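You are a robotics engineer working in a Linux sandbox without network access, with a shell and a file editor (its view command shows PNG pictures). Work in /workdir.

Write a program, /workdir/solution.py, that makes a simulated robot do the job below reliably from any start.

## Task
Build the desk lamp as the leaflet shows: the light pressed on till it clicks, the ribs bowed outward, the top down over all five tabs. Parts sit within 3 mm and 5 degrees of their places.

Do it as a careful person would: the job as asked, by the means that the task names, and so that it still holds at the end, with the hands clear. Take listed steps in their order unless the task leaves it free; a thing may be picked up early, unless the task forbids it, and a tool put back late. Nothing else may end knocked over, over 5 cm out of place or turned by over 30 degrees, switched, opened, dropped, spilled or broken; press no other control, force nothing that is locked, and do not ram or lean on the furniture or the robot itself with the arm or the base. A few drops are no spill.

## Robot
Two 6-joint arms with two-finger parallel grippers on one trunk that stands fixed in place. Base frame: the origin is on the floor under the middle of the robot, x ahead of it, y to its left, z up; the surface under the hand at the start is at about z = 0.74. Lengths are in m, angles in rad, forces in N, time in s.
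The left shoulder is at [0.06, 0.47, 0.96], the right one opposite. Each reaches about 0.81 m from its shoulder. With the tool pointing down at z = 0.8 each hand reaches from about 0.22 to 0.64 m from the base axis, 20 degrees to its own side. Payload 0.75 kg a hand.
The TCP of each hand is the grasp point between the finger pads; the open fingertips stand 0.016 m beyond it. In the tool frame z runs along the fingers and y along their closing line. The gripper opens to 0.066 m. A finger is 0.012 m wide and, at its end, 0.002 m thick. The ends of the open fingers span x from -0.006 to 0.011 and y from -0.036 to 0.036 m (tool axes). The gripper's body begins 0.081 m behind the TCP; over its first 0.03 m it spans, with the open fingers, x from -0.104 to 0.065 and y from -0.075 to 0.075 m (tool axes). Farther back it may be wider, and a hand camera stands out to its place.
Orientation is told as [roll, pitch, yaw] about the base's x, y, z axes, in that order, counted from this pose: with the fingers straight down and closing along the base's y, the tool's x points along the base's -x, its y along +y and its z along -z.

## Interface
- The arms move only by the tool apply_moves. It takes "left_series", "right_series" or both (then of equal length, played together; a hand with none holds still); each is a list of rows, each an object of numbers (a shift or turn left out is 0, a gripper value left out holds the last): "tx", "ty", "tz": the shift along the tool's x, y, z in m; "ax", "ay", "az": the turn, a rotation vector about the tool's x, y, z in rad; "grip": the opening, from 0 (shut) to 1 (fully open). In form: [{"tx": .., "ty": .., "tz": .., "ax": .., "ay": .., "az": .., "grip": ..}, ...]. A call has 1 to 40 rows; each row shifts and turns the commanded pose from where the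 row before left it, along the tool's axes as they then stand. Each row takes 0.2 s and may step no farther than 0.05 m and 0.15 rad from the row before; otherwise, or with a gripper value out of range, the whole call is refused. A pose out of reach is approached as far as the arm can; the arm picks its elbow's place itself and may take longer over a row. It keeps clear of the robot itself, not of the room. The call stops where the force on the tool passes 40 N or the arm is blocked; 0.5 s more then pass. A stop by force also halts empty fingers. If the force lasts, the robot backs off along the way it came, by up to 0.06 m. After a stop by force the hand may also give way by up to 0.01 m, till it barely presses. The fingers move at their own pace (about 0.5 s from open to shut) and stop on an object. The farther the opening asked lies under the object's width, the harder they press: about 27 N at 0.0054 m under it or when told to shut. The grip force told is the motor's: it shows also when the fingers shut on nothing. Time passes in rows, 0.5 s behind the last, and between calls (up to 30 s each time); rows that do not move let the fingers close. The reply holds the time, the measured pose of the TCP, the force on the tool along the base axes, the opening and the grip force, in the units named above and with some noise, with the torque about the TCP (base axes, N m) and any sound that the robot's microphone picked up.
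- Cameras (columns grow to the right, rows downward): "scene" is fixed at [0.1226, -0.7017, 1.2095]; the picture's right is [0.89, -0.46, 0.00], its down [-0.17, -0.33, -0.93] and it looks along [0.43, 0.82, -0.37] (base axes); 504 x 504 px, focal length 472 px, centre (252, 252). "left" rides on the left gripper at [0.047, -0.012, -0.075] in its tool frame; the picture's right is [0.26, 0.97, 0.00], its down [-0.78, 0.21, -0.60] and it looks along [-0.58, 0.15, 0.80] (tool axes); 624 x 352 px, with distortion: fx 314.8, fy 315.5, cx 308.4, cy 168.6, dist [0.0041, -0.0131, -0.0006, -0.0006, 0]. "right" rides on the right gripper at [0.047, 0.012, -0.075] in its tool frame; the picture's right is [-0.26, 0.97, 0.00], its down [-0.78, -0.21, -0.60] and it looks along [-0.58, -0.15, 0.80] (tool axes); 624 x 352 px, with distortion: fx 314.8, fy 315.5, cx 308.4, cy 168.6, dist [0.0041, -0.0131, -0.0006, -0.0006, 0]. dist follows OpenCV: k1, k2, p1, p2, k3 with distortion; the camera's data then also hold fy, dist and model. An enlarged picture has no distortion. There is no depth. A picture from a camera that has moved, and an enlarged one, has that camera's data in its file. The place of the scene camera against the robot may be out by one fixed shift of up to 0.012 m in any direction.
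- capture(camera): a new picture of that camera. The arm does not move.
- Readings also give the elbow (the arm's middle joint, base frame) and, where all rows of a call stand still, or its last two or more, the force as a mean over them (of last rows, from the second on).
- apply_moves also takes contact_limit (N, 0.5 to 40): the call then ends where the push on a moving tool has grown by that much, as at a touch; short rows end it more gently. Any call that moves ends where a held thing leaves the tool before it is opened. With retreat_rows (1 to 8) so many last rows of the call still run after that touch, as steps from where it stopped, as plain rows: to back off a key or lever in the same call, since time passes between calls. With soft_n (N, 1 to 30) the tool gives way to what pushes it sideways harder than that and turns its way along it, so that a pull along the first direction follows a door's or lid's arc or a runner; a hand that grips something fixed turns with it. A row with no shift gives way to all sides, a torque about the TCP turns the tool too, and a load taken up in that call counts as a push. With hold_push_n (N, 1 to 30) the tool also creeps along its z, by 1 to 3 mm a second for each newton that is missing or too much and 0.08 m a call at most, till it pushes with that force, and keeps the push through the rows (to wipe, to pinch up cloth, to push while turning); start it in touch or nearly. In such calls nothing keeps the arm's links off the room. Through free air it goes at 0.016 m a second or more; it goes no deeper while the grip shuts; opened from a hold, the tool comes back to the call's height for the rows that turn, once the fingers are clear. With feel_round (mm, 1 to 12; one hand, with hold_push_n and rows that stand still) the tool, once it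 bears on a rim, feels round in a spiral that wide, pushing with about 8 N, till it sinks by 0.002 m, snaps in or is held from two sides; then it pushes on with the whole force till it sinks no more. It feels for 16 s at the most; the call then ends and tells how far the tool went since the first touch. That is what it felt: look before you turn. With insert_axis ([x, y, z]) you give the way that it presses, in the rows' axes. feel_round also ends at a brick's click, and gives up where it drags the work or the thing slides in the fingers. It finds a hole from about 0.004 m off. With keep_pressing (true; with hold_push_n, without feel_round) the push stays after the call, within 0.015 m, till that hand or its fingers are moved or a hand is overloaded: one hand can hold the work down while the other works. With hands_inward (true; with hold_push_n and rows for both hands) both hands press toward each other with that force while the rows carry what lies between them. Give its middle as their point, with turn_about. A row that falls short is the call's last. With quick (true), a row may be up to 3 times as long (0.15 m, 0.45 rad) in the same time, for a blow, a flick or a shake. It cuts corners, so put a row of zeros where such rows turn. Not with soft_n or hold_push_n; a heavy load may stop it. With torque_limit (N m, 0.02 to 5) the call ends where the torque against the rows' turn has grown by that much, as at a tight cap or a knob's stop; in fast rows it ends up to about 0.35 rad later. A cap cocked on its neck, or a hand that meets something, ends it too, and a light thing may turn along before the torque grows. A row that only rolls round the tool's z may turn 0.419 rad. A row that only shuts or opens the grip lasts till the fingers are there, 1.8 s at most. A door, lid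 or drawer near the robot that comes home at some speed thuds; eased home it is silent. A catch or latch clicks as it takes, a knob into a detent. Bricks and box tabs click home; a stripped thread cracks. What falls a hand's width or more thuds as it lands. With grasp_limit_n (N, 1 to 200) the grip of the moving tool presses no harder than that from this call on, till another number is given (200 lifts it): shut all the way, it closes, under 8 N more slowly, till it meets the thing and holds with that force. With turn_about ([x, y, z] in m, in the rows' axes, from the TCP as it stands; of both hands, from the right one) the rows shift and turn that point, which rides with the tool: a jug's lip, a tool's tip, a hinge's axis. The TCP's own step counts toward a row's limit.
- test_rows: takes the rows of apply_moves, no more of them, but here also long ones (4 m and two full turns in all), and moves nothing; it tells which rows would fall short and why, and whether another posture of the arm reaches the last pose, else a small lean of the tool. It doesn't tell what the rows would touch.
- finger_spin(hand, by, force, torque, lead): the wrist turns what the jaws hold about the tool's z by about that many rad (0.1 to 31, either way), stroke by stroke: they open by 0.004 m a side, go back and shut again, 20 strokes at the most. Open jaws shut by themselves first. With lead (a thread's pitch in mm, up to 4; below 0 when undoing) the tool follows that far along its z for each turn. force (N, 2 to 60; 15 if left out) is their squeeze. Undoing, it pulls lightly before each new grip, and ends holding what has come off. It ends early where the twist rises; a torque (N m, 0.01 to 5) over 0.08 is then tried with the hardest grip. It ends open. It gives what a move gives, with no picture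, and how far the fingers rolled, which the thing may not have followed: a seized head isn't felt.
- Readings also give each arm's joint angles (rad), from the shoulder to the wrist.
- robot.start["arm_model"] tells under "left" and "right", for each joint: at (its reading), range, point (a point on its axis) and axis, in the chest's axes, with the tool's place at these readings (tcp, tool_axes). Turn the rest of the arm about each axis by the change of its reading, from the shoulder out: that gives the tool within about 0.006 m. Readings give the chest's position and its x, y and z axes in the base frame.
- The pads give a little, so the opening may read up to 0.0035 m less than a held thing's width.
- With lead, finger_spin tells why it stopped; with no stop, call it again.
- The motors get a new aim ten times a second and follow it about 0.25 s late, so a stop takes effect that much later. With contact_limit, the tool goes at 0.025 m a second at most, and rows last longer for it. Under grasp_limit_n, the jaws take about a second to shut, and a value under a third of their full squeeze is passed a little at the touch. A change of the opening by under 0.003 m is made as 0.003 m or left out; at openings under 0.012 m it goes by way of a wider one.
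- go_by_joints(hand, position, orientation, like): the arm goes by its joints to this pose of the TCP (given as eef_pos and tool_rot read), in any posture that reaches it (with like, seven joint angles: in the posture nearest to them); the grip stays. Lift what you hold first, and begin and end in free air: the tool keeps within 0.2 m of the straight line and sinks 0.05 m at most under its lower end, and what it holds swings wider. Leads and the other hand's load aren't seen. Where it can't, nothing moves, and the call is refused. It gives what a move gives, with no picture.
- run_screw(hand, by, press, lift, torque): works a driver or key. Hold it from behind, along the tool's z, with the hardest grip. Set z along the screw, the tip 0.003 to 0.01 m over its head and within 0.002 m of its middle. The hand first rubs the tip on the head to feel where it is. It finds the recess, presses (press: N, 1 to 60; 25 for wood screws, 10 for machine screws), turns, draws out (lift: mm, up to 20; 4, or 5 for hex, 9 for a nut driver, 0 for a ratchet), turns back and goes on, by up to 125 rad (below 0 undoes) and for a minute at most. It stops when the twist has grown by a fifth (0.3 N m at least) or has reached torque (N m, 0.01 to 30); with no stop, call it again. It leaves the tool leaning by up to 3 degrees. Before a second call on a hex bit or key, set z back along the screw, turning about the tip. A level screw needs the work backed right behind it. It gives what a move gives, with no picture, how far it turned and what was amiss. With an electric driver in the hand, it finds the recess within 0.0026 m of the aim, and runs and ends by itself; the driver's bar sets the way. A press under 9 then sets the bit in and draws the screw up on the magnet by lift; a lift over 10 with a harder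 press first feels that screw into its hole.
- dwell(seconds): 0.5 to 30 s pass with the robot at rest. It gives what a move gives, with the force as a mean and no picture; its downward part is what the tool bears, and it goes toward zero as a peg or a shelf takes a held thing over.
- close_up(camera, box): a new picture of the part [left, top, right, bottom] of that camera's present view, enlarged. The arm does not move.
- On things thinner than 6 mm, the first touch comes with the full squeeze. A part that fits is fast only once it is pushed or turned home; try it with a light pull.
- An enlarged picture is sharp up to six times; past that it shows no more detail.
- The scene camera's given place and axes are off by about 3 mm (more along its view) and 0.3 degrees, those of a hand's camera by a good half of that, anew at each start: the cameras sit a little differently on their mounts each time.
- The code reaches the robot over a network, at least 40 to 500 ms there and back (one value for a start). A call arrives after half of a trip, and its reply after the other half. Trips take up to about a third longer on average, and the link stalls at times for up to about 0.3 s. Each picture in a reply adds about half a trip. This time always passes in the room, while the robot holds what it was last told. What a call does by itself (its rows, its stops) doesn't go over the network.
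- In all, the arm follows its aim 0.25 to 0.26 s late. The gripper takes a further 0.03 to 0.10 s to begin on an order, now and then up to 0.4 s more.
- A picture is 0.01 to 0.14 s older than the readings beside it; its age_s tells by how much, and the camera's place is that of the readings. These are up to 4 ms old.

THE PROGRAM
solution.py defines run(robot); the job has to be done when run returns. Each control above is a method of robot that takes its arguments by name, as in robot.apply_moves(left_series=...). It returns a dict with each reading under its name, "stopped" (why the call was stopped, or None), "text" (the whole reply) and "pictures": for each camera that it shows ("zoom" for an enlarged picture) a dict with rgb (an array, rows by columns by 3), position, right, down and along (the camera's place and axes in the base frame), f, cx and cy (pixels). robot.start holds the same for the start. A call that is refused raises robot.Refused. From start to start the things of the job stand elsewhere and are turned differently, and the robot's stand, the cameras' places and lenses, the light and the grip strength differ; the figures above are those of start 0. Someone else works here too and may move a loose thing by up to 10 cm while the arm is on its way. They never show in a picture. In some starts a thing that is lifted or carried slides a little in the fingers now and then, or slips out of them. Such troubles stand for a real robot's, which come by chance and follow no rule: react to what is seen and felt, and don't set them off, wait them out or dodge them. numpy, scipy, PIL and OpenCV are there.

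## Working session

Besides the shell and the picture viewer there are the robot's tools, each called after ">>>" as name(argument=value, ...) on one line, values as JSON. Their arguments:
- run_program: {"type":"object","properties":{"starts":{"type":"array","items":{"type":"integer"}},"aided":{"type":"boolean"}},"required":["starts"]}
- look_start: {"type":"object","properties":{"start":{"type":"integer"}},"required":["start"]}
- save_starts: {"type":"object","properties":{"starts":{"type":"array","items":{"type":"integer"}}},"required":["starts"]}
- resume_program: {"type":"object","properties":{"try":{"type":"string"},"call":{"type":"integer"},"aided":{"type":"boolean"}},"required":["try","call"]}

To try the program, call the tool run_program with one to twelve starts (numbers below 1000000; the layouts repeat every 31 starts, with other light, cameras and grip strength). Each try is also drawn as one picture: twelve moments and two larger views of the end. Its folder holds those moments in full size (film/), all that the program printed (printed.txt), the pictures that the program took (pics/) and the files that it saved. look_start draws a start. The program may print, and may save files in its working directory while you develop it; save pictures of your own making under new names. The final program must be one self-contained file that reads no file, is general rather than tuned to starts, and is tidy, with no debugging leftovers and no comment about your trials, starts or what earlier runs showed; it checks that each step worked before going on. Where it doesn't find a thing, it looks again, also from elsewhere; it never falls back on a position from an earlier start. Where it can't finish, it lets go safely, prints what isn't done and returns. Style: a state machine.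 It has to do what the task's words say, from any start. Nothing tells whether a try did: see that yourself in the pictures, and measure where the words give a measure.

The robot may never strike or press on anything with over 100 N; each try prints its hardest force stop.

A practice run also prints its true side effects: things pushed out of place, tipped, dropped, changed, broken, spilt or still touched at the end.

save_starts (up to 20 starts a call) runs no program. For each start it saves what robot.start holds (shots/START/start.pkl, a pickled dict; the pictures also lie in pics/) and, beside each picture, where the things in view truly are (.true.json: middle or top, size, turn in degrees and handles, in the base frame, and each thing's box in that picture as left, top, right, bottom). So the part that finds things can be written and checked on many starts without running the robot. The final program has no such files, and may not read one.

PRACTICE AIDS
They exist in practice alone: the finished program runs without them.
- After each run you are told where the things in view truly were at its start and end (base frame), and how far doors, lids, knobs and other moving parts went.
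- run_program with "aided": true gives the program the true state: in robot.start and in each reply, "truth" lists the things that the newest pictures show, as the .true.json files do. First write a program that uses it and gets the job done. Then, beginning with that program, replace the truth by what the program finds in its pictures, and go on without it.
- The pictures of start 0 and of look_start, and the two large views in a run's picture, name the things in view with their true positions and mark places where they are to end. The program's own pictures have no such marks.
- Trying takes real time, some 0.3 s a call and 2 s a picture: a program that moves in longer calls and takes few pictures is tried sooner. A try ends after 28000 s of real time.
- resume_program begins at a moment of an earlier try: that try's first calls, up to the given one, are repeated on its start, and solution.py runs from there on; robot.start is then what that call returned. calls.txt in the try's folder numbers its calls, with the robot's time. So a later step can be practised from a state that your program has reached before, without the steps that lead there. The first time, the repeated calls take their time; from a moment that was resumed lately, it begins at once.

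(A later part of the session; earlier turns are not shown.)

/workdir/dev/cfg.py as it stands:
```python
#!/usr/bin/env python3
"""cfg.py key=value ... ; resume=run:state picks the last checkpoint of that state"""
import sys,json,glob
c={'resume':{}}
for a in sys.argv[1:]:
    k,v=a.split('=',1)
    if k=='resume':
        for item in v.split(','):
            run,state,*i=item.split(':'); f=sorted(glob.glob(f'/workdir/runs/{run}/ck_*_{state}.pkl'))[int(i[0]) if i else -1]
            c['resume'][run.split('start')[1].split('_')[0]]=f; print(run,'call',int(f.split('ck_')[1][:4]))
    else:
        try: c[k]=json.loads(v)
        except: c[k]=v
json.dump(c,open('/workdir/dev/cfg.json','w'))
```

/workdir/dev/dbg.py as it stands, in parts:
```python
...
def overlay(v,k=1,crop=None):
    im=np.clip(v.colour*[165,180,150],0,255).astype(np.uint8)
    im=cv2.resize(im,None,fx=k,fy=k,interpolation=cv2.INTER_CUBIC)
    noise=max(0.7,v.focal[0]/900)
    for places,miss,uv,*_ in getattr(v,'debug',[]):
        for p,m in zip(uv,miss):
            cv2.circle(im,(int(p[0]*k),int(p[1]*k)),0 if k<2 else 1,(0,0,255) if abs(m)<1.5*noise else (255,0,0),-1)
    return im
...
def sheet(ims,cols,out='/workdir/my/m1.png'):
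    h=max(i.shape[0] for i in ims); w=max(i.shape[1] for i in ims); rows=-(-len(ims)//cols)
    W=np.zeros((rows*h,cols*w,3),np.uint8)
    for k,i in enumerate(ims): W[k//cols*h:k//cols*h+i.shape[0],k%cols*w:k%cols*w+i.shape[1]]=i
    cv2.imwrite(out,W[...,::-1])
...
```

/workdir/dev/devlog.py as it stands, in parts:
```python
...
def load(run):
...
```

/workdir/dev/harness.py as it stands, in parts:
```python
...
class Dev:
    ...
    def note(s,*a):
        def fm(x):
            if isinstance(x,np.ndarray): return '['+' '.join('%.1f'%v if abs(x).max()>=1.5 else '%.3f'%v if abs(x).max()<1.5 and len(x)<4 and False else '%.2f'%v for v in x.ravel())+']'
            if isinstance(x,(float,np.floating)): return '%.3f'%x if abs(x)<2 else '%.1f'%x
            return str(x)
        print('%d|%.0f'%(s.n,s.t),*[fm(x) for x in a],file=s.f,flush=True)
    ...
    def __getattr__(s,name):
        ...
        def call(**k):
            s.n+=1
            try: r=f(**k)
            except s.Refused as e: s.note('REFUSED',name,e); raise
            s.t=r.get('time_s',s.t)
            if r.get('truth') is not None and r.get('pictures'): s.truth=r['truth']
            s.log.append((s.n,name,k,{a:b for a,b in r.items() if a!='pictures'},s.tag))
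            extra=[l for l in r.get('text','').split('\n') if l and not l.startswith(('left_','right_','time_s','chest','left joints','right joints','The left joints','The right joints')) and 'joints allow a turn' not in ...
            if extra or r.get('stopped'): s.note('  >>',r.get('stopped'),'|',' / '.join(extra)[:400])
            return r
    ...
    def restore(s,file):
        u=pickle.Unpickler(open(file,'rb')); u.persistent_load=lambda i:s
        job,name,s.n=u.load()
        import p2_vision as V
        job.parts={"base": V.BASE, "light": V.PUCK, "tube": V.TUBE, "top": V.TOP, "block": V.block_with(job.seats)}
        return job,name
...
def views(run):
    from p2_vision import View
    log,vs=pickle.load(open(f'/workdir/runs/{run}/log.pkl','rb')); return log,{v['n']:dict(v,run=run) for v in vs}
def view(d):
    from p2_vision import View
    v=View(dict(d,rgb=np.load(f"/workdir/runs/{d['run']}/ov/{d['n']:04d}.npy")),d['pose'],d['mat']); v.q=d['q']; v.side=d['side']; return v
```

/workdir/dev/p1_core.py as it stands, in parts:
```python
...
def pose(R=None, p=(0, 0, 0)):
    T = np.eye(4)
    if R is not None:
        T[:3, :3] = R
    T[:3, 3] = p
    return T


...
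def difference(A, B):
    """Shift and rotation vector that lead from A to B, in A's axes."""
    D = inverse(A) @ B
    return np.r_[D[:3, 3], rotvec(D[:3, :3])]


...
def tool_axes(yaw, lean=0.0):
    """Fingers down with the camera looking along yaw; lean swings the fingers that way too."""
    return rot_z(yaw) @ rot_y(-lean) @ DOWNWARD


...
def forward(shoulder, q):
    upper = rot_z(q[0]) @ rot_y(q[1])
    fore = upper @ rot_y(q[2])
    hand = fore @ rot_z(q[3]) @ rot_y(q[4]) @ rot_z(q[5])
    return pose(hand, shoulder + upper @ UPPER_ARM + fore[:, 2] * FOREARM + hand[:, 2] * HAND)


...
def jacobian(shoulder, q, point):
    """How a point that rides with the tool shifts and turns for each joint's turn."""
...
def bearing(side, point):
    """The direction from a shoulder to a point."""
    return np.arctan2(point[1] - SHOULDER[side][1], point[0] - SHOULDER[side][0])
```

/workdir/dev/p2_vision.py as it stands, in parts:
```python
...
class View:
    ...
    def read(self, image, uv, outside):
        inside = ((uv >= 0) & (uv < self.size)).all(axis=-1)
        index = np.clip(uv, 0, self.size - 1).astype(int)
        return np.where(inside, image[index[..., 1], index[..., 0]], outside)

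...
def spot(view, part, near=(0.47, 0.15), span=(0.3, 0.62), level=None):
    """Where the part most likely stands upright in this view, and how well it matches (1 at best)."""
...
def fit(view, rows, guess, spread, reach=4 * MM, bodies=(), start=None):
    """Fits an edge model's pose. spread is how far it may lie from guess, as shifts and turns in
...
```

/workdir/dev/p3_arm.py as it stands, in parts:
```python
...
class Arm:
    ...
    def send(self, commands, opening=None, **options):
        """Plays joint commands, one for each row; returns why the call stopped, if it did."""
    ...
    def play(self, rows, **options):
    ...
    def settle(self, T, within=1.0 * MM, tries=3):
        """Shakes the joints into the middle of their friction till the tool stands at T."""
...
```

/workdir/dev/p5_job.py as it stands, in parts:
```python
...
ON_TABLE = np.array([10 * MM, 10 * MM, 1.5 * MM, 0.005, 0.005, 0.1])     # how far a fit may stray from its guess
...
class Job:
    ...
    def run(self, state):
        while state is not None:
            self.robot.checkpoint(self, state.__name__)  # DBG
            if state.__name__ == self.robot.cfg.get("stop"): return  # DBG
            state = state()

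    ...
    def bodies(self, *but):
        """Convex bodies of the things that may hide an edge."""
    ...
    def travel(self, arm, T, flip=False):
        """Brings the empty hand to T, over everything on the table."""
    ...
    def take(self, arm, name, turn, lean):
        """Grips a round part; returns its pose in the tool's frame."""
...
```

```bash
cd /workdir; cat runs/017_start5/notes.txt | cut -c1-330
```

```text
76|136 resumed (np.float64(0.0029840415461184306), '/workdir/runs/012_start5/ck_0076_fit_light.pkl') /workdir/runs/017_start5
76|136 == fit_light real 0
80|143   measure light 1.000 0.781 75 d [-0.6 3.7 -0.7] tilt 0.034
82|149    settle left [-0.26 -0.61 1.26] [-0.07 0.47 -0.07] trim [-0.5 -3.4 -1.1 -0.4 1.1 -0.3]
83|149   measure light 1.000 0.854 82 d [-0.4 1.5 1.0] tilt 0.111
84|151   at grasp [1.0 1.6 1.4] [-0.09 0.41 -0.23]
85|153   gripped light 47.4 32.7
86|153   measure light 1.000 0.709 61 d [1.00 0.35 0.02] tilt 0.195
86|153   in hand light [2.3 -0.2 20.8]
89|161    settle left [0.46 -0.24 -0.29] [-0.04 0.34 -0.03] trim [0.2 -4.4 1.8 -1.1 -5.6 1.2]
90|164    settle left [-2.7 -0.9 -1.1] [0.21 -0.47 0.03] trim [0.6 -4.6 6.2 2.7 -3.2 -1.2]
91|166    settle left [0.22 0.24 -0.06] [-0.10 0.10 0.05] trim [0.8 -4.8 6.7 0.9 -5.0 -0.5]
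92|168   lowered [1.0 1.6 -4.8] [-0.25 -0.18 -0.08] [-2.7 2.2 5.0]
93|170   push (0, 0, -5) [1.1 1.6 -4.8] [-0.25 -0.31 0.02] [0.7 0.0 10.7] lead [0.0 22.9 8.8 -2.5 3.1 -1.7] tau [-0.1 46.9 26.2 -1.2 0.5 -0.1]
94|171   >> None | heard: snap
94|171   push (0, 0, -10) [1.3 1.7 -0.6] [-0.18 -0.15 -0.42] [5.4 0.5 13.7] lead [-0.7 34.8 20.5 -3.3 9.7 4.0] tau [-2.4 68.6 52.0 -1.7 10.4 0.3]
95|173   push (5, 0, -10) [1.1 1.9 -0.6] [-0.24 -0.28 -0.32] [-8.4 0.6 11.9] lead [-0.7 25.5 -1.5 -1.3 -24.1 2.9] tau [-2.7 36.0 -7.7 0.3 -17.8 0.1]
96|174   push (-5, 0, -10) [1.4 1.6 -0.5] [0.05 -0.05 -0.40] [16.8 0.2 14.9] lead [-2.3 43.6 42.5 -1.0 43.8 -1.1] tau [-0.8 96.7 102.7 -5.0 35.6 -0.2]
97|176   push (0, 5, -10) [2.1 1.8 -0.4] [-0.24 0.11 -0.11] [7.1 -5.5 13.5] lead [21.3 34.5 21.6 22.9 9.6 1.1] tau [22.8 71.4 59.5 9.4 15.6 1.3]
98|177   push (0, -5, -10) [1.6 1.8 -0.3] [0.05 -0.05 -0.40] [4.0 5.0 14.3] lead [-24.4 33.6 19.5 -25.0 3.9 -2.8] tau [-21.3 68.3 46.8 -13.4 5.9 -0.6]
99|179   push (0, 0, -10) [1.9 1.9 -0.4] [-0.07 -0.05 -0.41] [4.9 -0.4 12.8] lead [-2.0 34.9 19.0 -0.4 9.0 0.9] tau [1.3 64.4 48.6 -2.5 10.0 0.4]
100|181   push (0, 0, -15) [1.9 1.9 -0.3] [-0.07 -0.05 -0.41] [5.6 0.6 22.6] lead [-2.0 56.3 30.2 -2.7 9.1 0.9] tau [-3.1 107.4 72.5 -5.3 10.2 0.5]
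101|182   push (0, 0, -20) [2.4 2.0 0.4] [0.16 -0.02 -0.18] [6.1 0.8 29.6] lead [-4.1 77.5 39.5 0.3 10.8 -8.8] tau [-3.6 139.6 91.1 -6.0 12.2 0.2]
102|184   >> stopped in row 4 (left hand): the force on the tool passed its limit at 40 N (the readings are from after the stop); the commanded pose is now the measured one | stops so far: 1, the hardest at 40 N / stopped in row 4 (left hand): the force on the tool passed its limit at 40 N (the readings are from after the stop);
102|184   push (0, 0, -25) [3.8 1.9 5.1] [-0.01 0.40 -0.21] [8.9 0.4 33.9] lead [-2.5 88.9 49.5 -5.4 15.3 -4.0] tau [-2.2 162.8 110.8 -8.5 17.0 0.1]
103|185   >> stopped in row 4 (left hand): the force on the tool passed its limit at 46 N (the readings are from after the stop); the commanded pose is now the measured one | stops so far: 2, the hardest at 46 N / stopped in row 4 (left hand): the force on the tool passed its limit at 46 N (the readings are from after the stop);
103|185   push (0, 0, -30) [3.8 1.8 5.1] [-0.01 0.39 -0.15] [8.2 0.4 38.4] lead [-2.3 110.4 60.2 -7.9 15.0 -4.7] tau [-2.5 181.2 118.0 -8.8 15.6 0.8]
104|187   >> None | stops so far: 2, the hardest at 46 N
104|187   push (0, 0, -15) [3.8 1.8 5.2] [-0.01 0.63 -0.18] [3.8 -0.1 19.9] lead [-2.3 43.4 30.5 -1.2 9.8 -4.2] tau [1.0 96.2 62.4 -5.8 10.0 -0.5]
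105|188   >> None | stops so far: 2, the hardest at 46 N
105|188   push (0, 0, 0) [3.9 1.6 5.0] [-0.24 0.63 -0.13] [2.5 -0.2 -5.1] lead [0.0 -21.0 -3.1 0.1 9.8 0.9] tau [1.2 -17.0 -0.6 -0.2 5.6 -0.3]
107|190   >> None | stops so far: 2, the hardest at 46 N
108|193   >> None | stops so far: 2, the hardest at 46 N
109|194   >> None | stops so far: 2, the hardest at 46 N
110|195   >> None | stops so far: 2, the hardest at 46 N
111|195   truth [{'name': 'puck light', 'centre': [0.443, 0.27, 0.778], 'size': [0.049, 0.049, 0.027], 'yaw': 13.0, 'tilt': 0, 'foot_top_z': [0.764, 0.791]}] [{'name': 'lamp base', 'centre': [0.443, 0.27, 0.756], 'size': [0.144, 0.144, 0.033], 'yaw': -136.0, 'tilt': 0, 'foot_top_z': [0.74, 0.773]}]
111|195 == fit_tube real 108
112|198   >> None | stops so far: 2, the hardest at 46 N
113|200   >> None | stops so far: 2, the hardest at 46 N
114|201   >> None | stops so far: 2, the hardest at 46 N
115|201   measure tube 0.359 0.924 133 d [-2.1 2.6 0.2] tilt 0.246
116|205   >> None | stops so far: 2, the hardest at 46 N
117|207   >> None | stops so far: 2, the hardest at 46 N
117|207    settle left [0.7 0.1 2.2] [0.01 -0.12 0.00] trim [0.6 -2.0 -1.3 1.0 3.0 -0.7]
118|207   measure tube 1.000 0.975 118 d [-0.43 1.04 -0.21] tilt 0.106
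119|210   >> None | stops so far: 2, the hardest at 46 N
119|210   at grasp [2.6 -0.2 0.6] [-0.07 0.45 -0.09]
120|211   >> None | stops so far: 2, the hardest at 46 N
120|211   gripped tube 55.4 9.7
121|211   measure tube 1.000 0.960 121 d [-0.06 -0.24 0.12] tilt 0.411
121|211   in hand tube [1.6 -0.0 103.2]
122|218   >> None | stops so far: 2, the hardest at 46 N
124|220   >> None | stops so far: 2, the hardest at 46 N
125|223   >> None | stops so far: 2, the hardest at 46 N
125|223    settle left [0.98 0.93 -0.84] [-0.00 0.11 -0.11] trim [-1.1 0.3 -2.5 0.9 0.3 -0.9]
126|225   >> None | stops so far: 2, the hardest at 46 N
126|225    settle left [-0.76 0.75 -0.52] [-0.06 -0.20 0.15] trim [-2.1 0.7 -1.6 0.0 1.8 -3.6]
127|227   >> None | stops so far: 2, the hardest at 46 N
127|227    settle left [0.21 -0.28 -0.12] [-0.07 0.03 -0.24] trim [-1.2 1.1 -1.8 -1.0 1.2 1.1]
128|230   >> None | stops so far: 2, the hardest at 46 N
128|230   lowered [-1.34 0.34 -0.08] [-0.13 -0.30 0.06] 55.3
129|240   >> stopped in row 5 (left hand): it sank and bears again, or is held from two sides; the commanded pose is now the measured one | the left tool went since the first touch: [0.0016, -0.0002, -0.0051] / stops so far: 2, the hardest at 46 N / stopped in row 5 (left hand): it sank and bears again, or is held from two sides
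129|240   pressed [-3.1 1.5 5.0] [0.11 -0.99 0.31] 55.3
131|241   >> None | stops so far: 2, the hardest at 46 N
132|244   >> None | stops so far: 2, the hardest at 46 N
133|245   >> None | stops so far: 2, the hardest at 46 N
134|246   >> None | stops so far: 2, the hardest at 46 N
135|246   truth [{'name': 'shade tube', 'centre': [0.444, 0.27, 0.82], 'size': [0.056, 0.056, 0.111], 'yaw': -45.0, 'tilt': 0, 'foot_top_z': [0.764, 0.875]}] [{'name': 'lamp base', 'centre': [0.443, 0.27, 0.756], 'size': [0.144, 0.144, 0.033], 'yaw': -136.0, 'tilt': 0, 'foot_top_z': [0.74, 0.773]}]
135|246 == bring_block real 207
136|248   >> None | stops so far: 2, the hardest at 46 N
137|250   >> None | stops so far: 2, the hardest at 46 N
138|252   >> None | stops so far: 2, the hardest at 46 N
139|252   measure block 0.778 0.428 317 d [0.5 0.6 1.8] tilt 0.667
140|256   >> None | stops so far: 2, the hardest at 46 N
141|258   >> None | stops so far: 2, the hardest at 46 N
142|260   >> None | stops so far: 2, the hardest at 46 N
143|262   >> None | stops so far: 2, the hardest at 46 N
143|262    settle right [0.43 -0.72 -0.12] [0.01 0.33 -0.26] trim [-1.1 -0.0 2.1 3.1 2.2 0.9]
144|264   >> None | stops so far: 2, the hardest at 46 N
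144|264    settle right [0.4 1.6 1.6] [-0.30 0.15 0.06] trim [-2.7 0.6 -2.6 6.4 4.3 1.1]
145|264   measure block 1.000 0.176 127 d [-3.5 -1.5 -0.9] tilt 0.247
Traceback (most recent call last):
  File "/workdir/dev/harness.py", line 60, in main
    job.run(getattr(job,cfg.get('state') or name))
    ~~~~~~~^^^^^^^^^^^^^^^^^^^^^^^^^^^^^^^^^^^^^^^
  File "/workdir/dev/p5_job.py", line 35, in run
    state = state()
  File "/workdir/dev/p5_job.py", line 334, in bring_block
    self.slide_block(goal, block_posture(self.at["block"], goal))
    ~~~~~~~~~~~~~~~~^^^^^^^^^^^^^^^^^^^^^^^^^^^^^^^^^^^^^^^^^^^^^
  File "/workdir/dev/p5_job.py", line 307, in slide_block
    self.measure(arm, "block")
    ~~~~~~~~~~~~^^^^^^^^^^^^^^
  File "/workdir/dev/p5_job.py", line 146, in measure
    raise Trouble(f"the {name} is not where it was")
p1_core.Trouble: the block is not where it was
```

```bash
cd /workdir; sed -i "s/and 'joints allow a turn' not in l\]/and 'joints allow a turn' not in l and not l.startswith(('stops so far','stopped in'))]/" dev/harness.py; sed -i "s/STIFFNESS = np.array(.*/STIFFNESS = np.array([95.0, 165.0, 245.0, 48.0, 79.0, 15.0])/" dev/p3_arm.py; cd dev; cat > t7.py <<'E'
from p5_job import *
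import harness, dbg, pickle,sys
log,vs=harness.views('017_start5')
job=harness.Dev.restore(type('X',(),{})(), '/workdir/runs/017_start5/ck_0135_bring_block.pkl')[0]
ims=[]
part=job.parts['block']; T=job.at['block']
for n in (139,145):
    d=vs[n]; v=harness.view(d)
    if n==139: T,m=spot(v,part,T[:2,3],(0.03,0.03))
    T,sh,c=fit(v,part.edges,T,ON_TABLE,5*MM,job.bodies('block'))
    print(T[:3,3]/MM,sh,c)
    ims.append(dbg.overlay(v,2))
dbg.sheet(ims,1)
E
python3 t7.py
```

```text
[ 356.75922962 -129.43039269  761.75735967] 0.42780026990553305 317
[ 353.87778438 -130.30111019  761.83512981] 0.1590594744121715 115
```

View /workdir/my/m1.png

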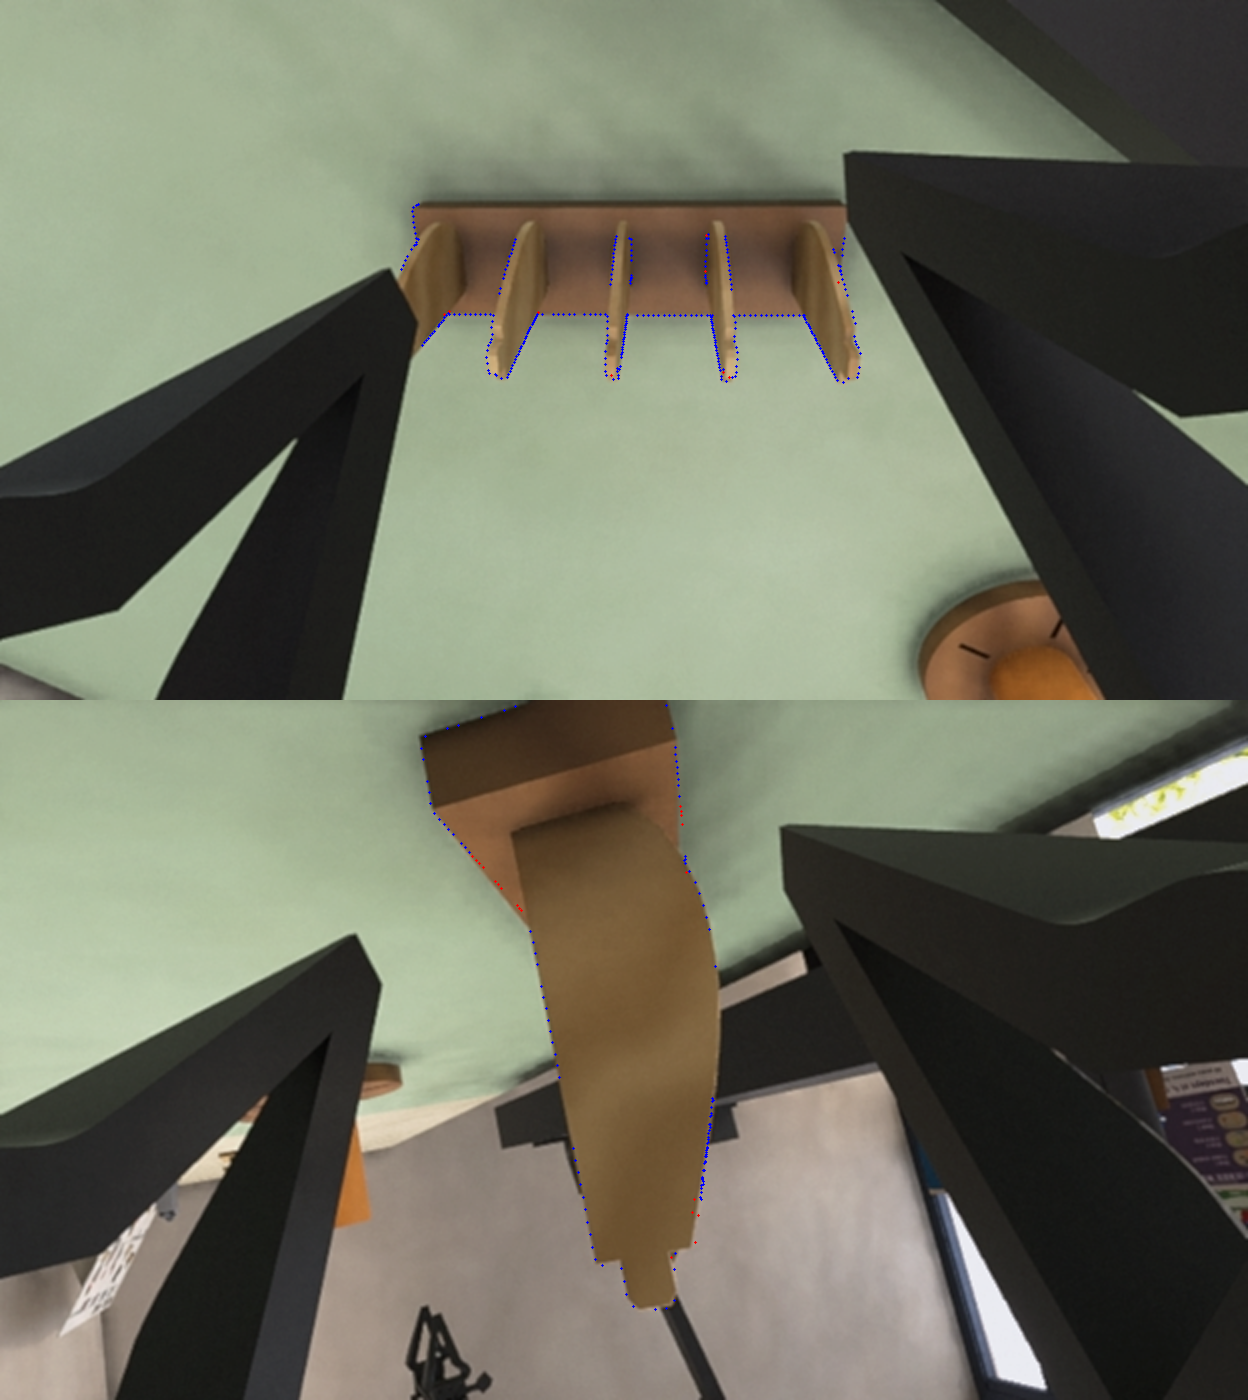

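```bash
cd /workdir/dev; python3 - <<'E'
import pickle
log,vs=pickle.load(open('/workdir/runs/017_start5/log.pkl','rb'))
r=log[-2][3]; print({k:v for k,v in r.items() if k.startswith('left')}); print({k:vs[-1][k] for k in ('position','right','age_s')})
E
cat > x1.py <<'E'
from p5_job import *
import pickle
def experiment(job):
    arm=job.left; rb=job.robot
    T=pose(tool_axes(bearing('left',job.at['base'][:3,3])),job.at['base'][:3,3]+0.16*UP)
    job.travel(arm,T); arm.settle(T,tries=1)
    c0=arm.aim(arm.goal); q0=arm.goal; F=arm.FRICTION; rec={}
    def go(tag,seq):
        arm.send([c0+s for s in seq]); rec.setdefault(tag,[]).append((seq[-1],arm.q-q0))
    for k in list(range(0,25))+list(range(25,-15,-1)): go('ramp',[F*k*0.16])
    for k in [0,0,0,0,0.1,0.2,0.3,0.4,0.5,0.6,0.3,0,0]: go('side',[-3*F,-3*F,F*(1+k),F*(1+k),F*(1+k),F*k])
    go('reset',[s*F for s in arm.SHAKE])
    for k in [1,1.2,1.4,1.6,1.8,2,2.2,2.4]:
        go('pulse',[(arm.q-q0)+F*k,(arm.q-q0)])
    for k in [1,1.2,1.4,1.6,1.8,2,2.2,2.4]:
        go('pulse',[(arm.q-q0)-F*k,(arm.q-q0)])
    pickle.dump(rec,open('x1.pkl','wb'))
    for tag,rows in rec.items():
        rb.note(tag)
        for c,q in rows: rb.note(' ',np.round(c/F,2)[0],(q*1000))
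E
python3 - <<'E'
s=open('harness.py').read()
s=s.replace("""            job.run(getattr(job,cfg.get('state') or name))""","""            if cfg.get('x'):
                import importlib; importlib.import_module(cfg['x']).experiment(job)
            else: job.run(getattr(job,cfg.get('state') or name))""")
open('harness.py','w').write(s)
E
./cfg.py resume=012_start5:fit_light x=x1
```

```text
{'left_eef_pos': [0.3332, 0.5304, 1.029], 'left_tool_rot': [0.113, 0.012, -0.063], 'left_wrist_force': [1.7, 0.1, 0.3], 'left_moment': [-0.03, -0.02, 0.0], 'left_grip_width': 0.066, 'left_gripper_force': 0.0, 'left_joint angles': [-0.136, -0.264, 0.0, 1.962, -0.115, 1.436, -0.185], 'left_elbow': [0.039, 0.4669, 1.265]}
{'position': array([ 0.4952, -0.3496,  0.8474]), 'right': array([-0.9104, -0.367 ,  0.1912]), 'age_s': 0.045}
012_start5 call 76
```

>>> resume_program(try="012_start5", call=76)

```text
start 5: the program ran to its end; ended at 257 s after 99 calls; force stops 0; side effects: none; picture: runs/018_start5/film.png
truly, at the start (base frame, m): lamp base middle [0.579, 0.13, 0.756], turned -130.0 degrees; shade tube middle [0.413, 0.049, 0.795], turned -73.0 degrees; plywood rib middle [0.3, -0.053, 0.816], turned -146.0 degrees; plywood rib middle [0.325, -0.091, 0.816], turned -146.0 degrees; plywood rib middle [0.351, -0.129, 0.816], turned -146.0 degrees; plywood rib middle [0.377, -0.167, 0.816], turned -146.0 degrees; plywood rib middle [0.403, -0.206, 0.816], turned -146.0 degrees; lamp top middle [0.457, 0.501, 0.753], turned -91.0 degrees; puck light middle [0.328, 0.219, 0.753], turned 13.0 degrees; slotted block middle [0.357, -0.126, 0.75], turned -56.0 degrees
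truly, at the end (base frame, m): lamp base middle [0.444, 0.27, 0.756], turned -136.0 degrees; shade tube middle [0.413, 0.049, 0.795], turned -73.0 degrees; plywood rib middle [0.3, -0.053, 0.816], turned -146.0 degrees; plywood rib middle [0.325, -0.091, 0.816], turned -146.0 degrees; plywood rib middle [0.351, -0.129, 0.816], turned -146.0 degrees; plywood rib middle [0.377, -0.167, 0.816], turned -146.0 degrees; plywood rib middle [0.403, -0.206, 0.816], turned -146.0 degrees; lamp top middle [0.457, 0.501, 0.753], turned -91.0 degrees; puck light middle [0.328, 0.219, 0.753], turned 13.0 degrees; leaflet middle [0.808, 0.215, 0.873], turned -91.0 degrees; slotted block middle [0.357, -0.126, 0.75], turned -56.0 degrees
```

```bash
cd /workdir; cat runs/018_start5/notes.txt | cut -d' ' -f2- | cut -c1-130
```

```text
resumed (np.float64(0.0029840415461184306), '/workdir/runs/012_start5/ck_0076_fit_light.pkl') /workdir/runs/018_start5
   settle left [-0.36 0.26 1.09] [-0.09 0.25 -0.07] trim [-0.9 -1.2 -4.5 -3.3 5.4 0.8]
ramp
  0.000 [-0.3 4.5 -3.8 1.6 4.7 -1.9]
  0.160 [-0.3 4.4 -4.0 1.6 5.0 -1.8]
  0.320 [-0.2 5.2 -5.3 1.6 7.4 -1.5]
  0.480 [0.7 4.3 -1.4 -0.4 6.4 1.0]
  0.640 [0.7 4.4 -2.0 -0.4 9.0 -0.7]
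  0.800 [0.8 4.4 -1.2 -0.4 8.5 6.4]
  0.960 [0.9 3.7 4.0 -0.2 7.9 6.3]
  1.120 [0.9 4.9 2.9 -0.1 11.7 6.8]
  1.280 [0.5 5.9 2.9 5.3 13.7 5.7]
  1.440 [0.8 5.6 5.5 5.4 11.3 5.8]
  1.600 [0.7 9.4 5.8 4.6 17.3 6.6]
  1.760 [1.0 9.6 7.9 4.7 14.9 6.6]
  1.920 [3.3 13.8 12.6 4.2 16.6 10.2]
  2.1 [4.6 15.5 10.8 4.2 18.9 9.8]
  2.2 [4.4 14.7 15.9 8.9 14.7 14.6]
  2.4 [5.8 20.0 15.5 9.4 20.6 16.5]
  2.6 [6.2 20.7 17.3 9.5 18.0 16.5]
  2.7 [8.2 23.6 18.8 7.9 23.5 19.7]
  2.9 [9.7 25.5 19.9 8.1 22.3 21.0]
  3.0 [9.4 27.2 22.3 12.7 19.9 20.9]
  3.2 [9.2 31.6 23.5 13.2 26.3 21.3]
  3.4 [10.0 32.0 27.8 13.5 19.5 21.1]
  3.5 [11.5 36.3 28.3 11.9 27.8 23.1]
  3.7 [11.8 36.0 29.5 12.0 26.8 23.3]
  3.8 [12.5 36.1 33.7 12.2 22.5 23.3]
  4.0 [14.1 39.1 36.0 14.6 23.9 32.3]
  3.8 [14.3 41.5 35.5 15.8 26.1 31.4]
  3.7 [14.1 41.3 35.5 15.7 22.3 30.8]
  3.5 [13.8 42.1 34.5 15.9 26.4 31.9]
  3.4 [14.6 41.6 34.6 13.4 25.2 29.4]
  3.2 [14.3 40.6 36.1 13.2 20.9 28.6]
  3.0 [13.3 40.5 34.8 13.0 19.3 27.5]
  2.9 [13.8 40.7 34.0 10.9 20.0 28.8]
  2.7 [14.0 41.1 27.0 10.4 24.7 27.7]
  2.6 [13.9 40.9 27.2 12.3 19.7 26.5]
  2.4 [13.7 38.0 27.2 9.5 16.3 21.8]
  2.2 [13.5 37.6 21.4 9.2 22.5 22.4]
  2.1 [13.3 34.7 21.4 7.8 16.5 22.0]
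  1.920 [13.6 35.3 19.4 6.7 19.9 23.1]
  1.760 [12.9 33.5 20.2 7.5 13.9 21.4]
  1.600 [13.1 32.8 18.8 5.2 13.1 22.3]
  1.440 [13.2 32.2 14.6 5.0 15.8 22.8]
  1.280 [11.5 27.9 15.3 3.5 13.6 21.4]
  1.120 [11.2 28.3 11.6 2.0 16.5 16.9]
  0.960 [9.4 28.2 8.8 1.7 14.7 15.0]
  0.800 [9.4 26.0 6.4 1.5 15.3 15.1]
  0.640 [3.2 21.0 6.6 3.1 10.6 8.9]
  0.480 [2.5 18.5 5.4 2.9 10.3 9.2]
  0.320 [2.2 18.7 4.0 2.8 11.5 9.0]
  0.160 [2.8 11.6 3.4 -4.0 10.6 7.9]
  0.000 [1.9 11.7 -1.8 -3.2 12.8 6.9]
  -0.160 [2.3 8.5 -3.3 -4.5 8.5 7.4]
  -0.320 [2.4 7.5 -3.9 -4.6 9.1 7.6]
  -0.480 [0.4 3.5 -4.1 -3.8 7.0 -0.1]
  -0.640 [0.3 0.1 -3.7 -3.9 2.1 -0.7]
  -0.800 [0.9 -1.6 -5.4 -5.1 0.4 0.3]
  -0.960 [-1.2 -2.9 -9.0 -5.3 3.4 -0.5]
  -1.120 [-3.5 -2.3 -11.3 -4.3 2.2 -2.3]
  -1.280 [-5.2 -2.9 -13.1 -4.2 2.5 -10.0]
  -1.440 [-5.2 -6.5 -14.2 -10.6 -1.7 -10.2]
  -1.600 [-5.5 -8.1 -13.2 -12.8 -5.1 -9.1]
  -1.760 [-5.0 -7.6 -16.7 -12.8 -4.1 -9.4]
  -1.920 [-5.7 -10.9 -20.1 -13.1 -2.5 -8.9]
  -2.1 [-6.0 -15.0 -19.5 -12.1 -3.9 -9.7]
  -2.2 [-6.4 -18.8 -20.8 -12.2 -6.8 -10.3]
side
  0.000 [-3.8 1.0 3.4 2.9 4.9 -1.8]
  0.000 [-1.1 -0.1 1.7 -0.5 5.4 2.2]
  0.000 [1.4 -5.0 4.9 1.6 6.4 0.1]
  0.000 [-1.1 8.3 -11.9 -0.7 9.9 0.7]
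  0.100 [-0.4 6.9 -6.0 -2.6 10.3 2.1]
  0.200 [4.5 3.5 1.1 -2.4 8.9 8.9]
  0.300 [5.9 4.8 -6.3 -2.7 12.7 11.8]
  0.400 [5.5 1.5 8.2 0.0 12.6 9.4]
  0.500 [2.3 4.9 4.7 4.3 12.7 7.8]
  0.600 [-2.6 6.7 11.8 0.3 11.4 4.0]
  0.300 [-3.7 -3.2 9.8 1.9 9.5 0.2]
  0.000 [0.8 -3.8 2.1 -0.6 6.5 4.2]
  0.000 [-0.1 -2.1 -3.4 -0.8 9.9 -1.3]
reset
  0.000 [-0.4 -1.2 -5.8 -0.8 4.2 0.8]
pulse
  -0.090 [0.3 -2.2 -4.6 -0.8 14.1 0.6]
  0.060 [0.0 -2.3 -4.0 -0.8 20.7 1.1]
  0.000 [0.2 -2.1 -3.6 -5.0 29.0 2.6]
  0.060 [0.5 1.3 -6.5 -10.1 40.2 8.7]
  0.110 [1.1 3.4 -5.3 -11.9 50.6 12.9]
  0.250 [-0.1 4.3 0.6 -15.6 57.7 15.4]
  -0.030 [1.0 8.4 4.0 -13.9 65.9 18.9]
  0.230 [1.6 13.5 3.3 -15.2 78.1 23.9]
  0.350 [1.4 14.7 -3.9 -18.9 83.6 20.3]
  0.300 [0.5 13.0 -7.1 -25.9 87.2 15.7]
  0.110 [-0.6 13.2 -17.0 -29.7 92.4 13.1]
  -0.130 [-2.2 6.0 -17.5 -33.6 92.6 7.6]
  -0.480 [-2.3 3.6 -27.2 -40.3 96.9 7.5]
  -0.520 [-2.2 0.0 -43.6 -48.4 105.3 4.3]
  -0.490 [-4.5 -2.4 -58.4 -55.0 109.7 3.0]
  -1.000 [-5.1 -12.1 -66.3 -59.6 113.6 -1.2]
```

```bash
cd /workdir/dev; cat > x1.py <<'E'
from p5_job import *
import pickle
def experiment(job):
    arm=job.left; rb=job.robot
    T=pose(tool_axes(bearing('left',job.at['base'][:3,3])),job.at['base'][:3,3]+0.16*UP)
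    job.travel(arm,T); arm.settle(T,tries=1)
    c0=arm.aim(arm.goal); q0=arm.goal; F=arm.FRICTION
    def show(tag):
        W=np.r_[arm.force,arm.reply['left_moment']]
        tau=-jacobian(arm.shoulder,arm.q,forward(arm.shoulder,arm.q)[:3,3]).T@W
        rb.note(tag,(arm.q-q0)*1000,difference(T,arm.tool)[:3]/MM,np.round(tau/arm.STIFFNESS*1000).astype(int).tolist())
    for k in range(8): arm.take(rb.dwell(seconds=0.5)); show('dwell')
    for k in range(8): arm.play([{}]); show('zero')
    for k in range(4): arm.play([{}]*10); show('zero10')
    for k in range(8): arm.play([{'tx':1e-5*(-1)**k}]); show('tiny')
    for k in range(12): arm.play([{'tx':3e-4}]); show('x.3')
    for k in range(5): arm.take(rb.dwell(seconds=0.5)); show('dwell')
    for k in range(12): arm.play([{'tx':-3e-4}]); show('-x.3')
E
```

```text
(no output)
```

>>> resume_program(try="012_start5", call=76)

```text
start 5: the program ran to its end; ended at 213 s after 61 calls; force stops 0; side effects: none; picture: runs/019_start5/film.png
truly, at the start (base frame, m): lamp base middle [0.579, 0.13, 0.756], turned -130.0 degrees; shade tube middle [0.413, 0.049, 0.795], turned -73.0 degrees; plywood rib middle [0.3, -0.053, 0.816], turned -146.0 degrees; plywood rib middle [0.325, -0.091, 0.816], turned -146.0 degrees; plywood rib middle [0.351, -0.129, 0.816], turned -146.0 degrees; plywood rib middle [0.377, -0.167, 0.816], turned -146.0 degrees; plywood rib middle [0.403, -0.206, 0.816], turned -146.0 degrees; lamp top middle [0.457, 0.501, 0.753], turned -91.0 degrees; puck light middle [0.328, 0.219, 0.753], turned 13.0 degrees; slotted block middle [0.357, -0.126, 0.75], turned -56.0 degrees
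truly, at the end (base frame, m): lamp base middle [0.444, 0.27, 0.756], turned -136.0 degrees; shade tube middle [0.413, 0.049, 0.795], turned -73.0 degrees; plywood rib middle [0.3, -0.053, 0.816], turned -146.0 degrees; plywood rib middle [0.325, -0.091, 0.816], turned -146.0 degrees; plywood rib middle [0.351, -0.129, 0.816], turned -146.0 degrees; plywood rib middle [0.377, -0.167, 0.816], turned -146.0 degrees; plywood rib middle [0.403, -0.206, 0.816], turned -146.0 degrees; lamp top middle [0.457, 0.501, 0.753], turned -91.0 degrees; puck light middle [0.328, 0.219, 0.753], turned 13.0 degrees; leaflet middle [0.808, 0.215, 0.873], turned -91.0 degrees; slotted block middle [0.357, -0.126, 0.75], turned -56.0 degrees
```

```bash
cd /workdir; cat runs/019_start5/notes.txt | cut -d' ' -f2- | cut -c1-130
```

```text
resumed (np.float64(0.0029840415461184306), '/workdir/runs/012_start5/ck_0076_fit_light.pkl') /workdir/runs/019_start5
   settle left [-1.16 0.34 0.25] [0.03 0.13 -0.06] trim [-1.9 -1.3 -1.8 -1.5 4.6 -0.8]
dwell [1.3 4.2 -5.9 -0.6 7.9 0.9] [-0.03 0.46 0.14] [0, -2, -1, -1, -1, -1]
dwell [1.4 4.3 -6.5 -0.6 8.4 1.1] [-0.12 0.50 0.04] [0, 0, 0, 1, 0, -1]
dwell [1.2 4.4 -6.9 -0.6 8.8 0.9] [-0.16 0.41 -0.06] [0, -1, -1, 0, 0, 1]
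dwell [1.2 4.2 -7.1 -0.7 9.1 1.0] [-0.16 0.41 -0.16] [-2, -1, -1, -2, -1, 1]
dwell [1.2 4.6 -7.9 -0.7 9.6 1.0] [-0.30 0.37 -0.26] [-1, -1, 0, 0, 1, 0]
dwell [1.2 3.2 -6.2 -0.7 7.2 0.7] [-0.30 0.39 -0.36] [1, -1, -1, 1, 0, 1]
dwell [1.0 3.4 -6.4 -0.7 7.3 0.5] [-0.35 0.30 -0.36] [-2, -1, 0, 0, 0, 3]
dwell [0.6 3.7 -6.9 -0.7 7.5 0.2] [-0.44 0.13 -0.36] [-1, -1, -1, -1, 0, 1]
zero [0.4 3.7 -7.3 -0.7 7.9 0.0] [-0.49 0.04 -0.46] [0, 0, 0, 0, 1, -2]
zero [0.5 4.0 -7.8 -0.7 8.1 0.1] [-0.58 0.09 -0.46] [2, -1, -1, 1, -1, -2]
zero [0.5 3.9 -7.9 -0.7 8.4 0.2] [-0.58 0.09 -0.56] [-1, 0, 0, -1, 1, 0]
zero [0.5 3.9 -7.9 -0.7 8.4 0.2] [-0.58 0.09 -0.56] [0, -1, 0, -1, 1, 0]
zero [0.3 3.9 -8.4 -0.7 8.8 0.0] [-0.62 0.00 -0.66] [2, -1, 0, 2, 1, 0]
zero [0.3 3.9 -8.4 -0.7 8.8 0.0] [-0.62 0.00 -0.66] [2, 0, 0, 1, 0, -2]
zero [0.3 3.9 -8.4 -0.7 8.8 0.0] [-0.62 0.00 -0.66] [2, -1, -1, 1, -1, -1]
zero [0.3 3.8 -8.5 -0.7 9.0 0.1] [-0.62 -0.00 -0.76] [2, -1, 0, 1, 0, 0]
zero10 [0.1 3.9 -9.0 -0.8 9.4 -0.1] [-0.67 -0.09 -0.86] [1, 0, 0, 1, 1, 0]
zero10 [0.4 3.0 -8.4 -0.8 9.7 0.2] [-0.49 0.03 -1.06] [0, 0, 0, 0, 0, -2]
zero10 [0.2 2.0 -6.7 -0.7 7.1 -0.2] [-0.53 -0.04 -1.06] [0, -1, 0, 0, 1, -2]
zero10 [0.2 1.9 -6.9 -0.8 7.4 -0.2] [-0.53 -0.04 -1.16] [-1, 0, 0, -1, 0, 2]
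tiny [0.2 1.9 -6.9 -0.8 7.4 -0.2] [-0.53 -0.04 -1.16] [-1, 0, 0, -1, 0, -4]
tiny [0.2 1.9 -6.9 -0.8 7.4 -0.2] [-0.53 -0.04 -1.16] [-1, 0, 0, -1, 1, 0]
tiny [0.0 1.9 -7.3 -0.8 7.8 -0.3] [-0.58 -0.13 -1.26] [0, 0, 0, -1, 0, -1]
tiny [0.0 1.9 -7.3 -0.8 7.8 -0.3] [-0.58 -0.13 -1.26] [1, 0, 0, 1, 1, -1]
tiny [0.0 1.9 -7.3 -0.8 7.8 -0.3] [-0.58 -0.13 -1.26] [-1, 0, 0, 0, 0, -2]
tiny [0.0 1.9 -7.3 -0.8 7.8 -0.3] [-0.58 -0.13 -1.26] [0, 0, 0, 0, 1, 1]
tiny [0.0 1.9 -7.3 -0.8 7.8 -0.3] [-0.58 -0.13 -1.26] [-1, 0, 0, 0, -1, 2]
tiny [0.0 1.8 -7.5 -0.8 8.1 -0.3] [-0.58 -0.13 -1.36] [1, -1, 0, 0, 1, -1]
x.3 [0.0 1.8 -7.5 -0.8 8.1 -0.3] [-0.58 -0.13 -1.36] [1, -1, -1, 0, 0, -1]
x.3 [0.0 1.8 -7.5 -0.8 8.1 -0.3] [-0.58 -0.13 -1.36] [0, -2, -1, -1, 0, -3]
x.3 [-0.1 2.5 -8.6 -0.8 8.3 1.6] [-0.85 -0.20 -1.36] [0, 2, 3, -2, 6, -1]
x.3 [-0.0 2.2 -7.8 -0.8 7.8 1.6] [-0.72 -0.16 -1.26] [0, 3, 3, -2, 5, -2]
x.3 [-0.1 1.9 -7.4 -0.8 7.6 1.5] [-0.63 -0.21 -1.26] [-2, 3, 3, -2, 3, -1]
x.3 [-0.3 1.7 -7.0 -0.8 7.5 1.3] [-0.54 -0.26 -1.26] [1, 1, 3, 1, 6, 0]
x.3 [-0.5 1.3 -3.6 -0.6 4.5 0.7] [-0.14 -0.35 -0.45] [0, 0, 3, -2, 7, -1]
x.3 [-0.5 1.0 -2.8 -0.6 4.0 0.7] [-0.00 -0.31 -0.35] [5, 1, 3, 3, 5, 0]
x.3 [-0.4 1.9 -2.1 -0.5 6.4 1.0] [0.72 -0.29 0.25] [-1, 2, 5, -2, 8, 1]
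x.3 [-0.4 1.6 -1.2 -0.5 5.8 1.0] [0.85 -0.25 0.35] [3, 2, 4, 0, 8, 0]
x.3 [-0.3 1.2 -0.6 -0.5 5.6 1.0] [0.99 -0.22 0.35] [-3, 1, 3, -3, 5, 1]
x.3 [-1.2 1.9 1.2 -0.4 5.2 0.0] [1.48 -0.60 1.15] [1, 1, 3, -1, 6, -1]
dwell [-1.2 1.2 2.2 -0.4 4.9 -0.1] [1.7 -0.6 1.1] [0, 1, 4, -1, 7, -1]
dwell [-1.4 0.9 2.7 -0.4 4.7 -0.2] [1.8 -0.7 1.1] [1, 0, 3, 0, 7, -1]
dwell [-1.5 0.7 3.1 -0.4 4.6 -0.3] [1.9 -0.7 1.1] [2, 1, 3, 1, 7, -1]
dwell [-1.4 0.2 3.7 -0.4 4.4 -0.3] [2.0 -0.7 1.1] [0, 1, 4, -1, 7, -1]
dwell [-1.7 -1.1 5.4 -0.3 4.0 -0.6] [2.4 -0.8 1.1] [1, 0, 3, -1, 6, -5]
-x.3 [-1.7 -1.2 5.3 -0.4 4.3 -0.6] [2.4 -0.8 1.0] [0, 1, 3, -1, 7, -2]
-x.3 [-1.8 -1.5 5.7 -0.4 4.2 -0.7] [2.5 -0.8 1.0] [-1, 1, 3, -2, 5, 0]
-x.3 [-1.6 -1.6 5.9 -0.4 4.1 -0.5] [2.5 -0.8 1.0] [1, -1, -1, 1, -1, 0]
-x.3 [-1.6 -1.9 5.6 -0.4 4.7 -0.4] [2.5 -0.8 0.8] [0, 0, 0, 0, 0, -1]
-x.3 [-1.6 -2.1 5.5 -0.4 5.9 -0.4] [2.8 -0.8 0.6] [-2, -3, -3, -1, -3, -2]
-x.3 [-1.5 -1.9 4.9 -0.4 6.3 -0.2] [2.7 -0.7 0.5] [3, -3, -1, 3, 0, 1]
-x.3 [-1.8 -2.7 5.7 -0.4 4.3 -0.7] [2.5 -0.8 0.5] [0, -1, -1, 0, -1, 0]
-x.3 [-1.7 -2.5 5.1 -0.4 4.7 -0.5] [2.4 -0.8 0.4] [-3, 1, 0, -3, -1, -2]
-x.3 [-1.7 -2.2 4.3 -0.4 5.3 -0.5] [2.3 -0.8 0.3] [-1, -5, -4, 0, -5, -2]
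-x.3 [-1.6 -2.2 3.5 -0.5 6.0 -0.3] [2.2 -0.8 0.0] [-3, -1, -2, -2, -4, 3]
-x.3 [-1.6 -2.3 3.4 -0.5 6.3 -0.3] [2.2 -0.8 -0.1] [0, -3, -3, 0, -3, -1]
-x.3 [-1.1 -2.6 1.0 -0.6 7.0 -0.6] [1.6 -0.6 -0.9] [-1, -4, -4, 0, -4, -1]
```

```bash
cd /workdir/dev; python3 - <<'E'
import pickle
log,vs=pickle.load(open('/workdir/runs/019_start5/log.pkl','rb'))
for n,name,k,r,tag in log[3::2]: print(n,r['time_s'],r['left_eef_pos'],r['left_tool_rot'],r['left_joint angles'],r['left_elbow'],r.get('left_mean force',r['left_wrist_force']))
E
```

```text
80 144.9 [0.4485, 0.2672, 0.923] [0.11, -0.007, -0.572] [0.531, 0.33, 0.0, 1.592, -0.117, 1.211, -0.002] [0.1918, 0.3918, 1.225] [1.4, -0.5, 1.0]
82 147.5 [0.4477, 0.2679, 0.9232] [0.11, -0.003, -0.572] [0.531, 0.33, 0.0, 1.592, -0.117, 1.215, -0.002] [0.1918, 0.3918, 1.225] [-0.21, 0.03, -0.18]
84 150.0 [0.4477, 0.2678, 0.9234] [0.11, -0.003, -0.572] [0.531, 0.328, 0.0, 1.592, -0.117, 1.215, -0.002] [0.1918, 0.3918, 1.225] [-0.19, 0.5, -0.38]
86 152.6 [0.4478, 0.2677, 0.9236] [0.11, -0.005, -0.572] [0.532, 0.328, 0.0, 1.592, -0.117, 1.216, -0.002] [0.1918, 0.3918, 1.225] [-0.17, -0.07, -0.38]
88 155.2 [0.4478, 0.2674, 0.9236] [0.11, -0.005, -0.572] [0.532, 0.328, 0.0, 1.59, -0.117, 1.216, -0.002] [0.1918, 0.3918, 1.225] [0.12, 0.15, -0.49]
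90 157.1 [0.4479, 0.2673, 0.9237] [0.11, -0.005, -0.572] [0.532, 0.328, 0.0, 1.59, -0.117, 1.216, -0.002] [0.1918, 0.3918, 1.225] [-0.5, -0.14, -0.42]
92 159.2 [0.4479, 0.2673, 0.9238] [0.11, -0.005, -0.572] [0.532, 0.328, 0.0, 1.59, -0.117, 1.216, -0.002] [0.1918, 0.3918, 1.225] [0.18, -0.07, -0.33]
94 161.2 [0.4479, 0.2672, 0.9239] [0.11, -0.005, -0.572] [0.532, 0.328, 0.0, 1.59, -0.117, 1.216, -0.002] [0.1918, 0.3918, 1.225] [-0.23, -0.33, -0.23]
96 163.2 [0.4479, 0.2672, 0.924] [0.11, -0.005, -0.572] [0.532, 0.328, 0.0, 1.59, -0.117, 1.216, -0.002] [0.1918, 0.3918, 1.225] [-0.08, -0.34, -0.32]
98 168.8 [0.4478, 0.2673, 0.9243] [0.11, -0.005, -0.572] [0.532, 0.328, 0.0, 1.59, -0.117, 1.216, -0.002] [0.1918, 0.3918, 1.225] [-0.01, -0.02, -0.06]
100 174.3 [0.4478, 0.2672, 0.9244] [0.11, -0.007, -0.572] [0.532, 0.328, 0.0, 1.59, -0.117, 1.216, -0.002] [0.1918, 0.3918, 1.225] [0.1, 0.09, 0.03]
102 176.3 [0.4478, 0.2672, 0.9244] [0.11, -0.007, -0.572] [0.532, 0.328, 0.0, 1.59, -0.117, 1.216, -0.002] [0.1918, 0.3918, 1.225] [0.44, 0.08, -0.15]
104 178.3 [0.4478, 0.2671, 0.9245] [0.11, -0.007, -0.572] [0.532, 0.328, 0.0, 1.59, -0.117, 1.216, -0.002] [0.1918, 0.3918, 1.225] [0.16, -0.25, -0.18]
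106 180.3 [0.4478, 0.2671, 0.9245] [0.11, -0.007, -0.572] [0.532, 0.328, 0.0, 1.59, -0.117, 1.216, -0.002] [0.1918, 0.3918, 1.225] [0.26, -0.16, -0.15]
108 182.3 [0.4478, 0.2671, 0.9246] [0.11, -0.007, -0.572] [0.532, 0.328, 0.0, 1.59, -0.117, 1.216, -0.002] [0.1918, 0.3918, 1.225] [0.23, -0.36, -0.3]
110 184.3 [0.4478, 0.2671, 0.9246] [0.11, -0.007, -0.572] [0.532, 0.328, 0.0, 1.59, -0.117, 1.216, -0.002] [0.1918, 0.3918, 1.225] [0.0, 0.2, -0.8]
112 186.3 [0.4479, 0.267, 0.9245] [0.11, -0.007, -0.574] [0.532, 0.328, 0.0, 1.59, -0.117, 1.215, -0.002] [0.1918, 0.3918, 1.225] [1.5, -0.8, 0.9]
114 188.3 [0.4477, 0.267, 0.9245] [0.11, -0.007, -0.574] [0.532, 0.326, 0.0, 1.59, -0.117, 1.215, -0.002] [0.1918, 0.3918, 1.225] [1.7, -1.2, 0.1]
116 190.3 [0.4472, 0.2672, 0.9236] [0.11, -0.007, -0.574] [0.532, 0.326, 0.0, 1.593, -0.117, 1.213, -0.002] [0.1918, 0.3918, 1.225] [1.4, -1.9, 0.4]
118 192.3 [0.4465, 0.2677, 0.9229] [0.11, -0.003, -0.574] [0.532, 0.326, 0.0, 1.597, -0.117, 1.213, 0.0] [0.1911, 0.3931, 1.225] [2.3, -1.9, 0.3]
120 194.3 [0.4458, 0.2677, 0.9221] [0.11, -0.001, -0.574] [0.532, 0.326, 0.0, 1.6, -0.117, 1.211, 0.0] [0.1911, 0.3931, 1.225] [2.2, -1.3, 0.3]
122 196.8 [0.4455, 0.2678, 0.9221] [0.11, -0.001, -0.574] [0.532, 0.325, 0.0, 1.602, -0.117, 1.211, 0.0] [0.1911, 0.3931, 1.225] [2.5, -1.52, -0.21]
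124 199.4 [0.4453, 0.2679, 0.9221] [0.11, -0.001, -0.574] [0.532, 0.325, 0.0, 1.602, -0.117, 1.211, 0.0] [0.1911, 0.3931, 1.225] [2.61, -1.33, 0.2]
126 201.7 [0.4449, 0.268, 0.9223] [0.11, -0.001, -0.574] [0.532, 0.325, 0.0, 1.604, -0.117, 1.211, 0.0] [0.1911, 0.3931, 1.225] [2.3, -1.2, 0.0]
128 203.7 [0.4448, 0.2681, 0.9223] [0.11, -0.001, -0.574] [0.532, 0.323, 0.0, 1.604, -0.117, 1.211, 0.0] [0.191, 0.3929, 1.226] [-0.7, 0.2, -0.5]
130 205.7 [0.4446, 0.2682, 0.9226] [0.11, 0.0, -0.574] [0.532, 0.323, 0.0, 1.604, -0.117, 1.213, 0.0] [0.191, 0.3929, 1.226] [-0.7, 0.9, -1.1]
132 207.7 [0.4448, 0.268, 0.9228] [0.11, -0.002, -0.574] [0.532, 0.323, 0.0, 1.602, -0.117, 1.213, 0.0] [0.191, 0.3929, 1.226] [-0.5, 0.3, -0.6]
134 209.7 [0.445, 0.2679, 0.923] [0.11, -0.002, -0.574] [0.532, 0.323, 0.0, 1.602, -0.117, 1.213, 0.0] [0.191, 0.3929, 1.226] [-1.6, 1.1, -1.7]
136 211.6 [0.4451, 0.2679, 0.9233] [0.11, -0.002, -0.574] [0.532, 0.323, 0.0, 1.6, -0.117, 1.215, 0.0] [0.191, 0.3929, 1.226] [-1.0, 0.5, -1.0]
```

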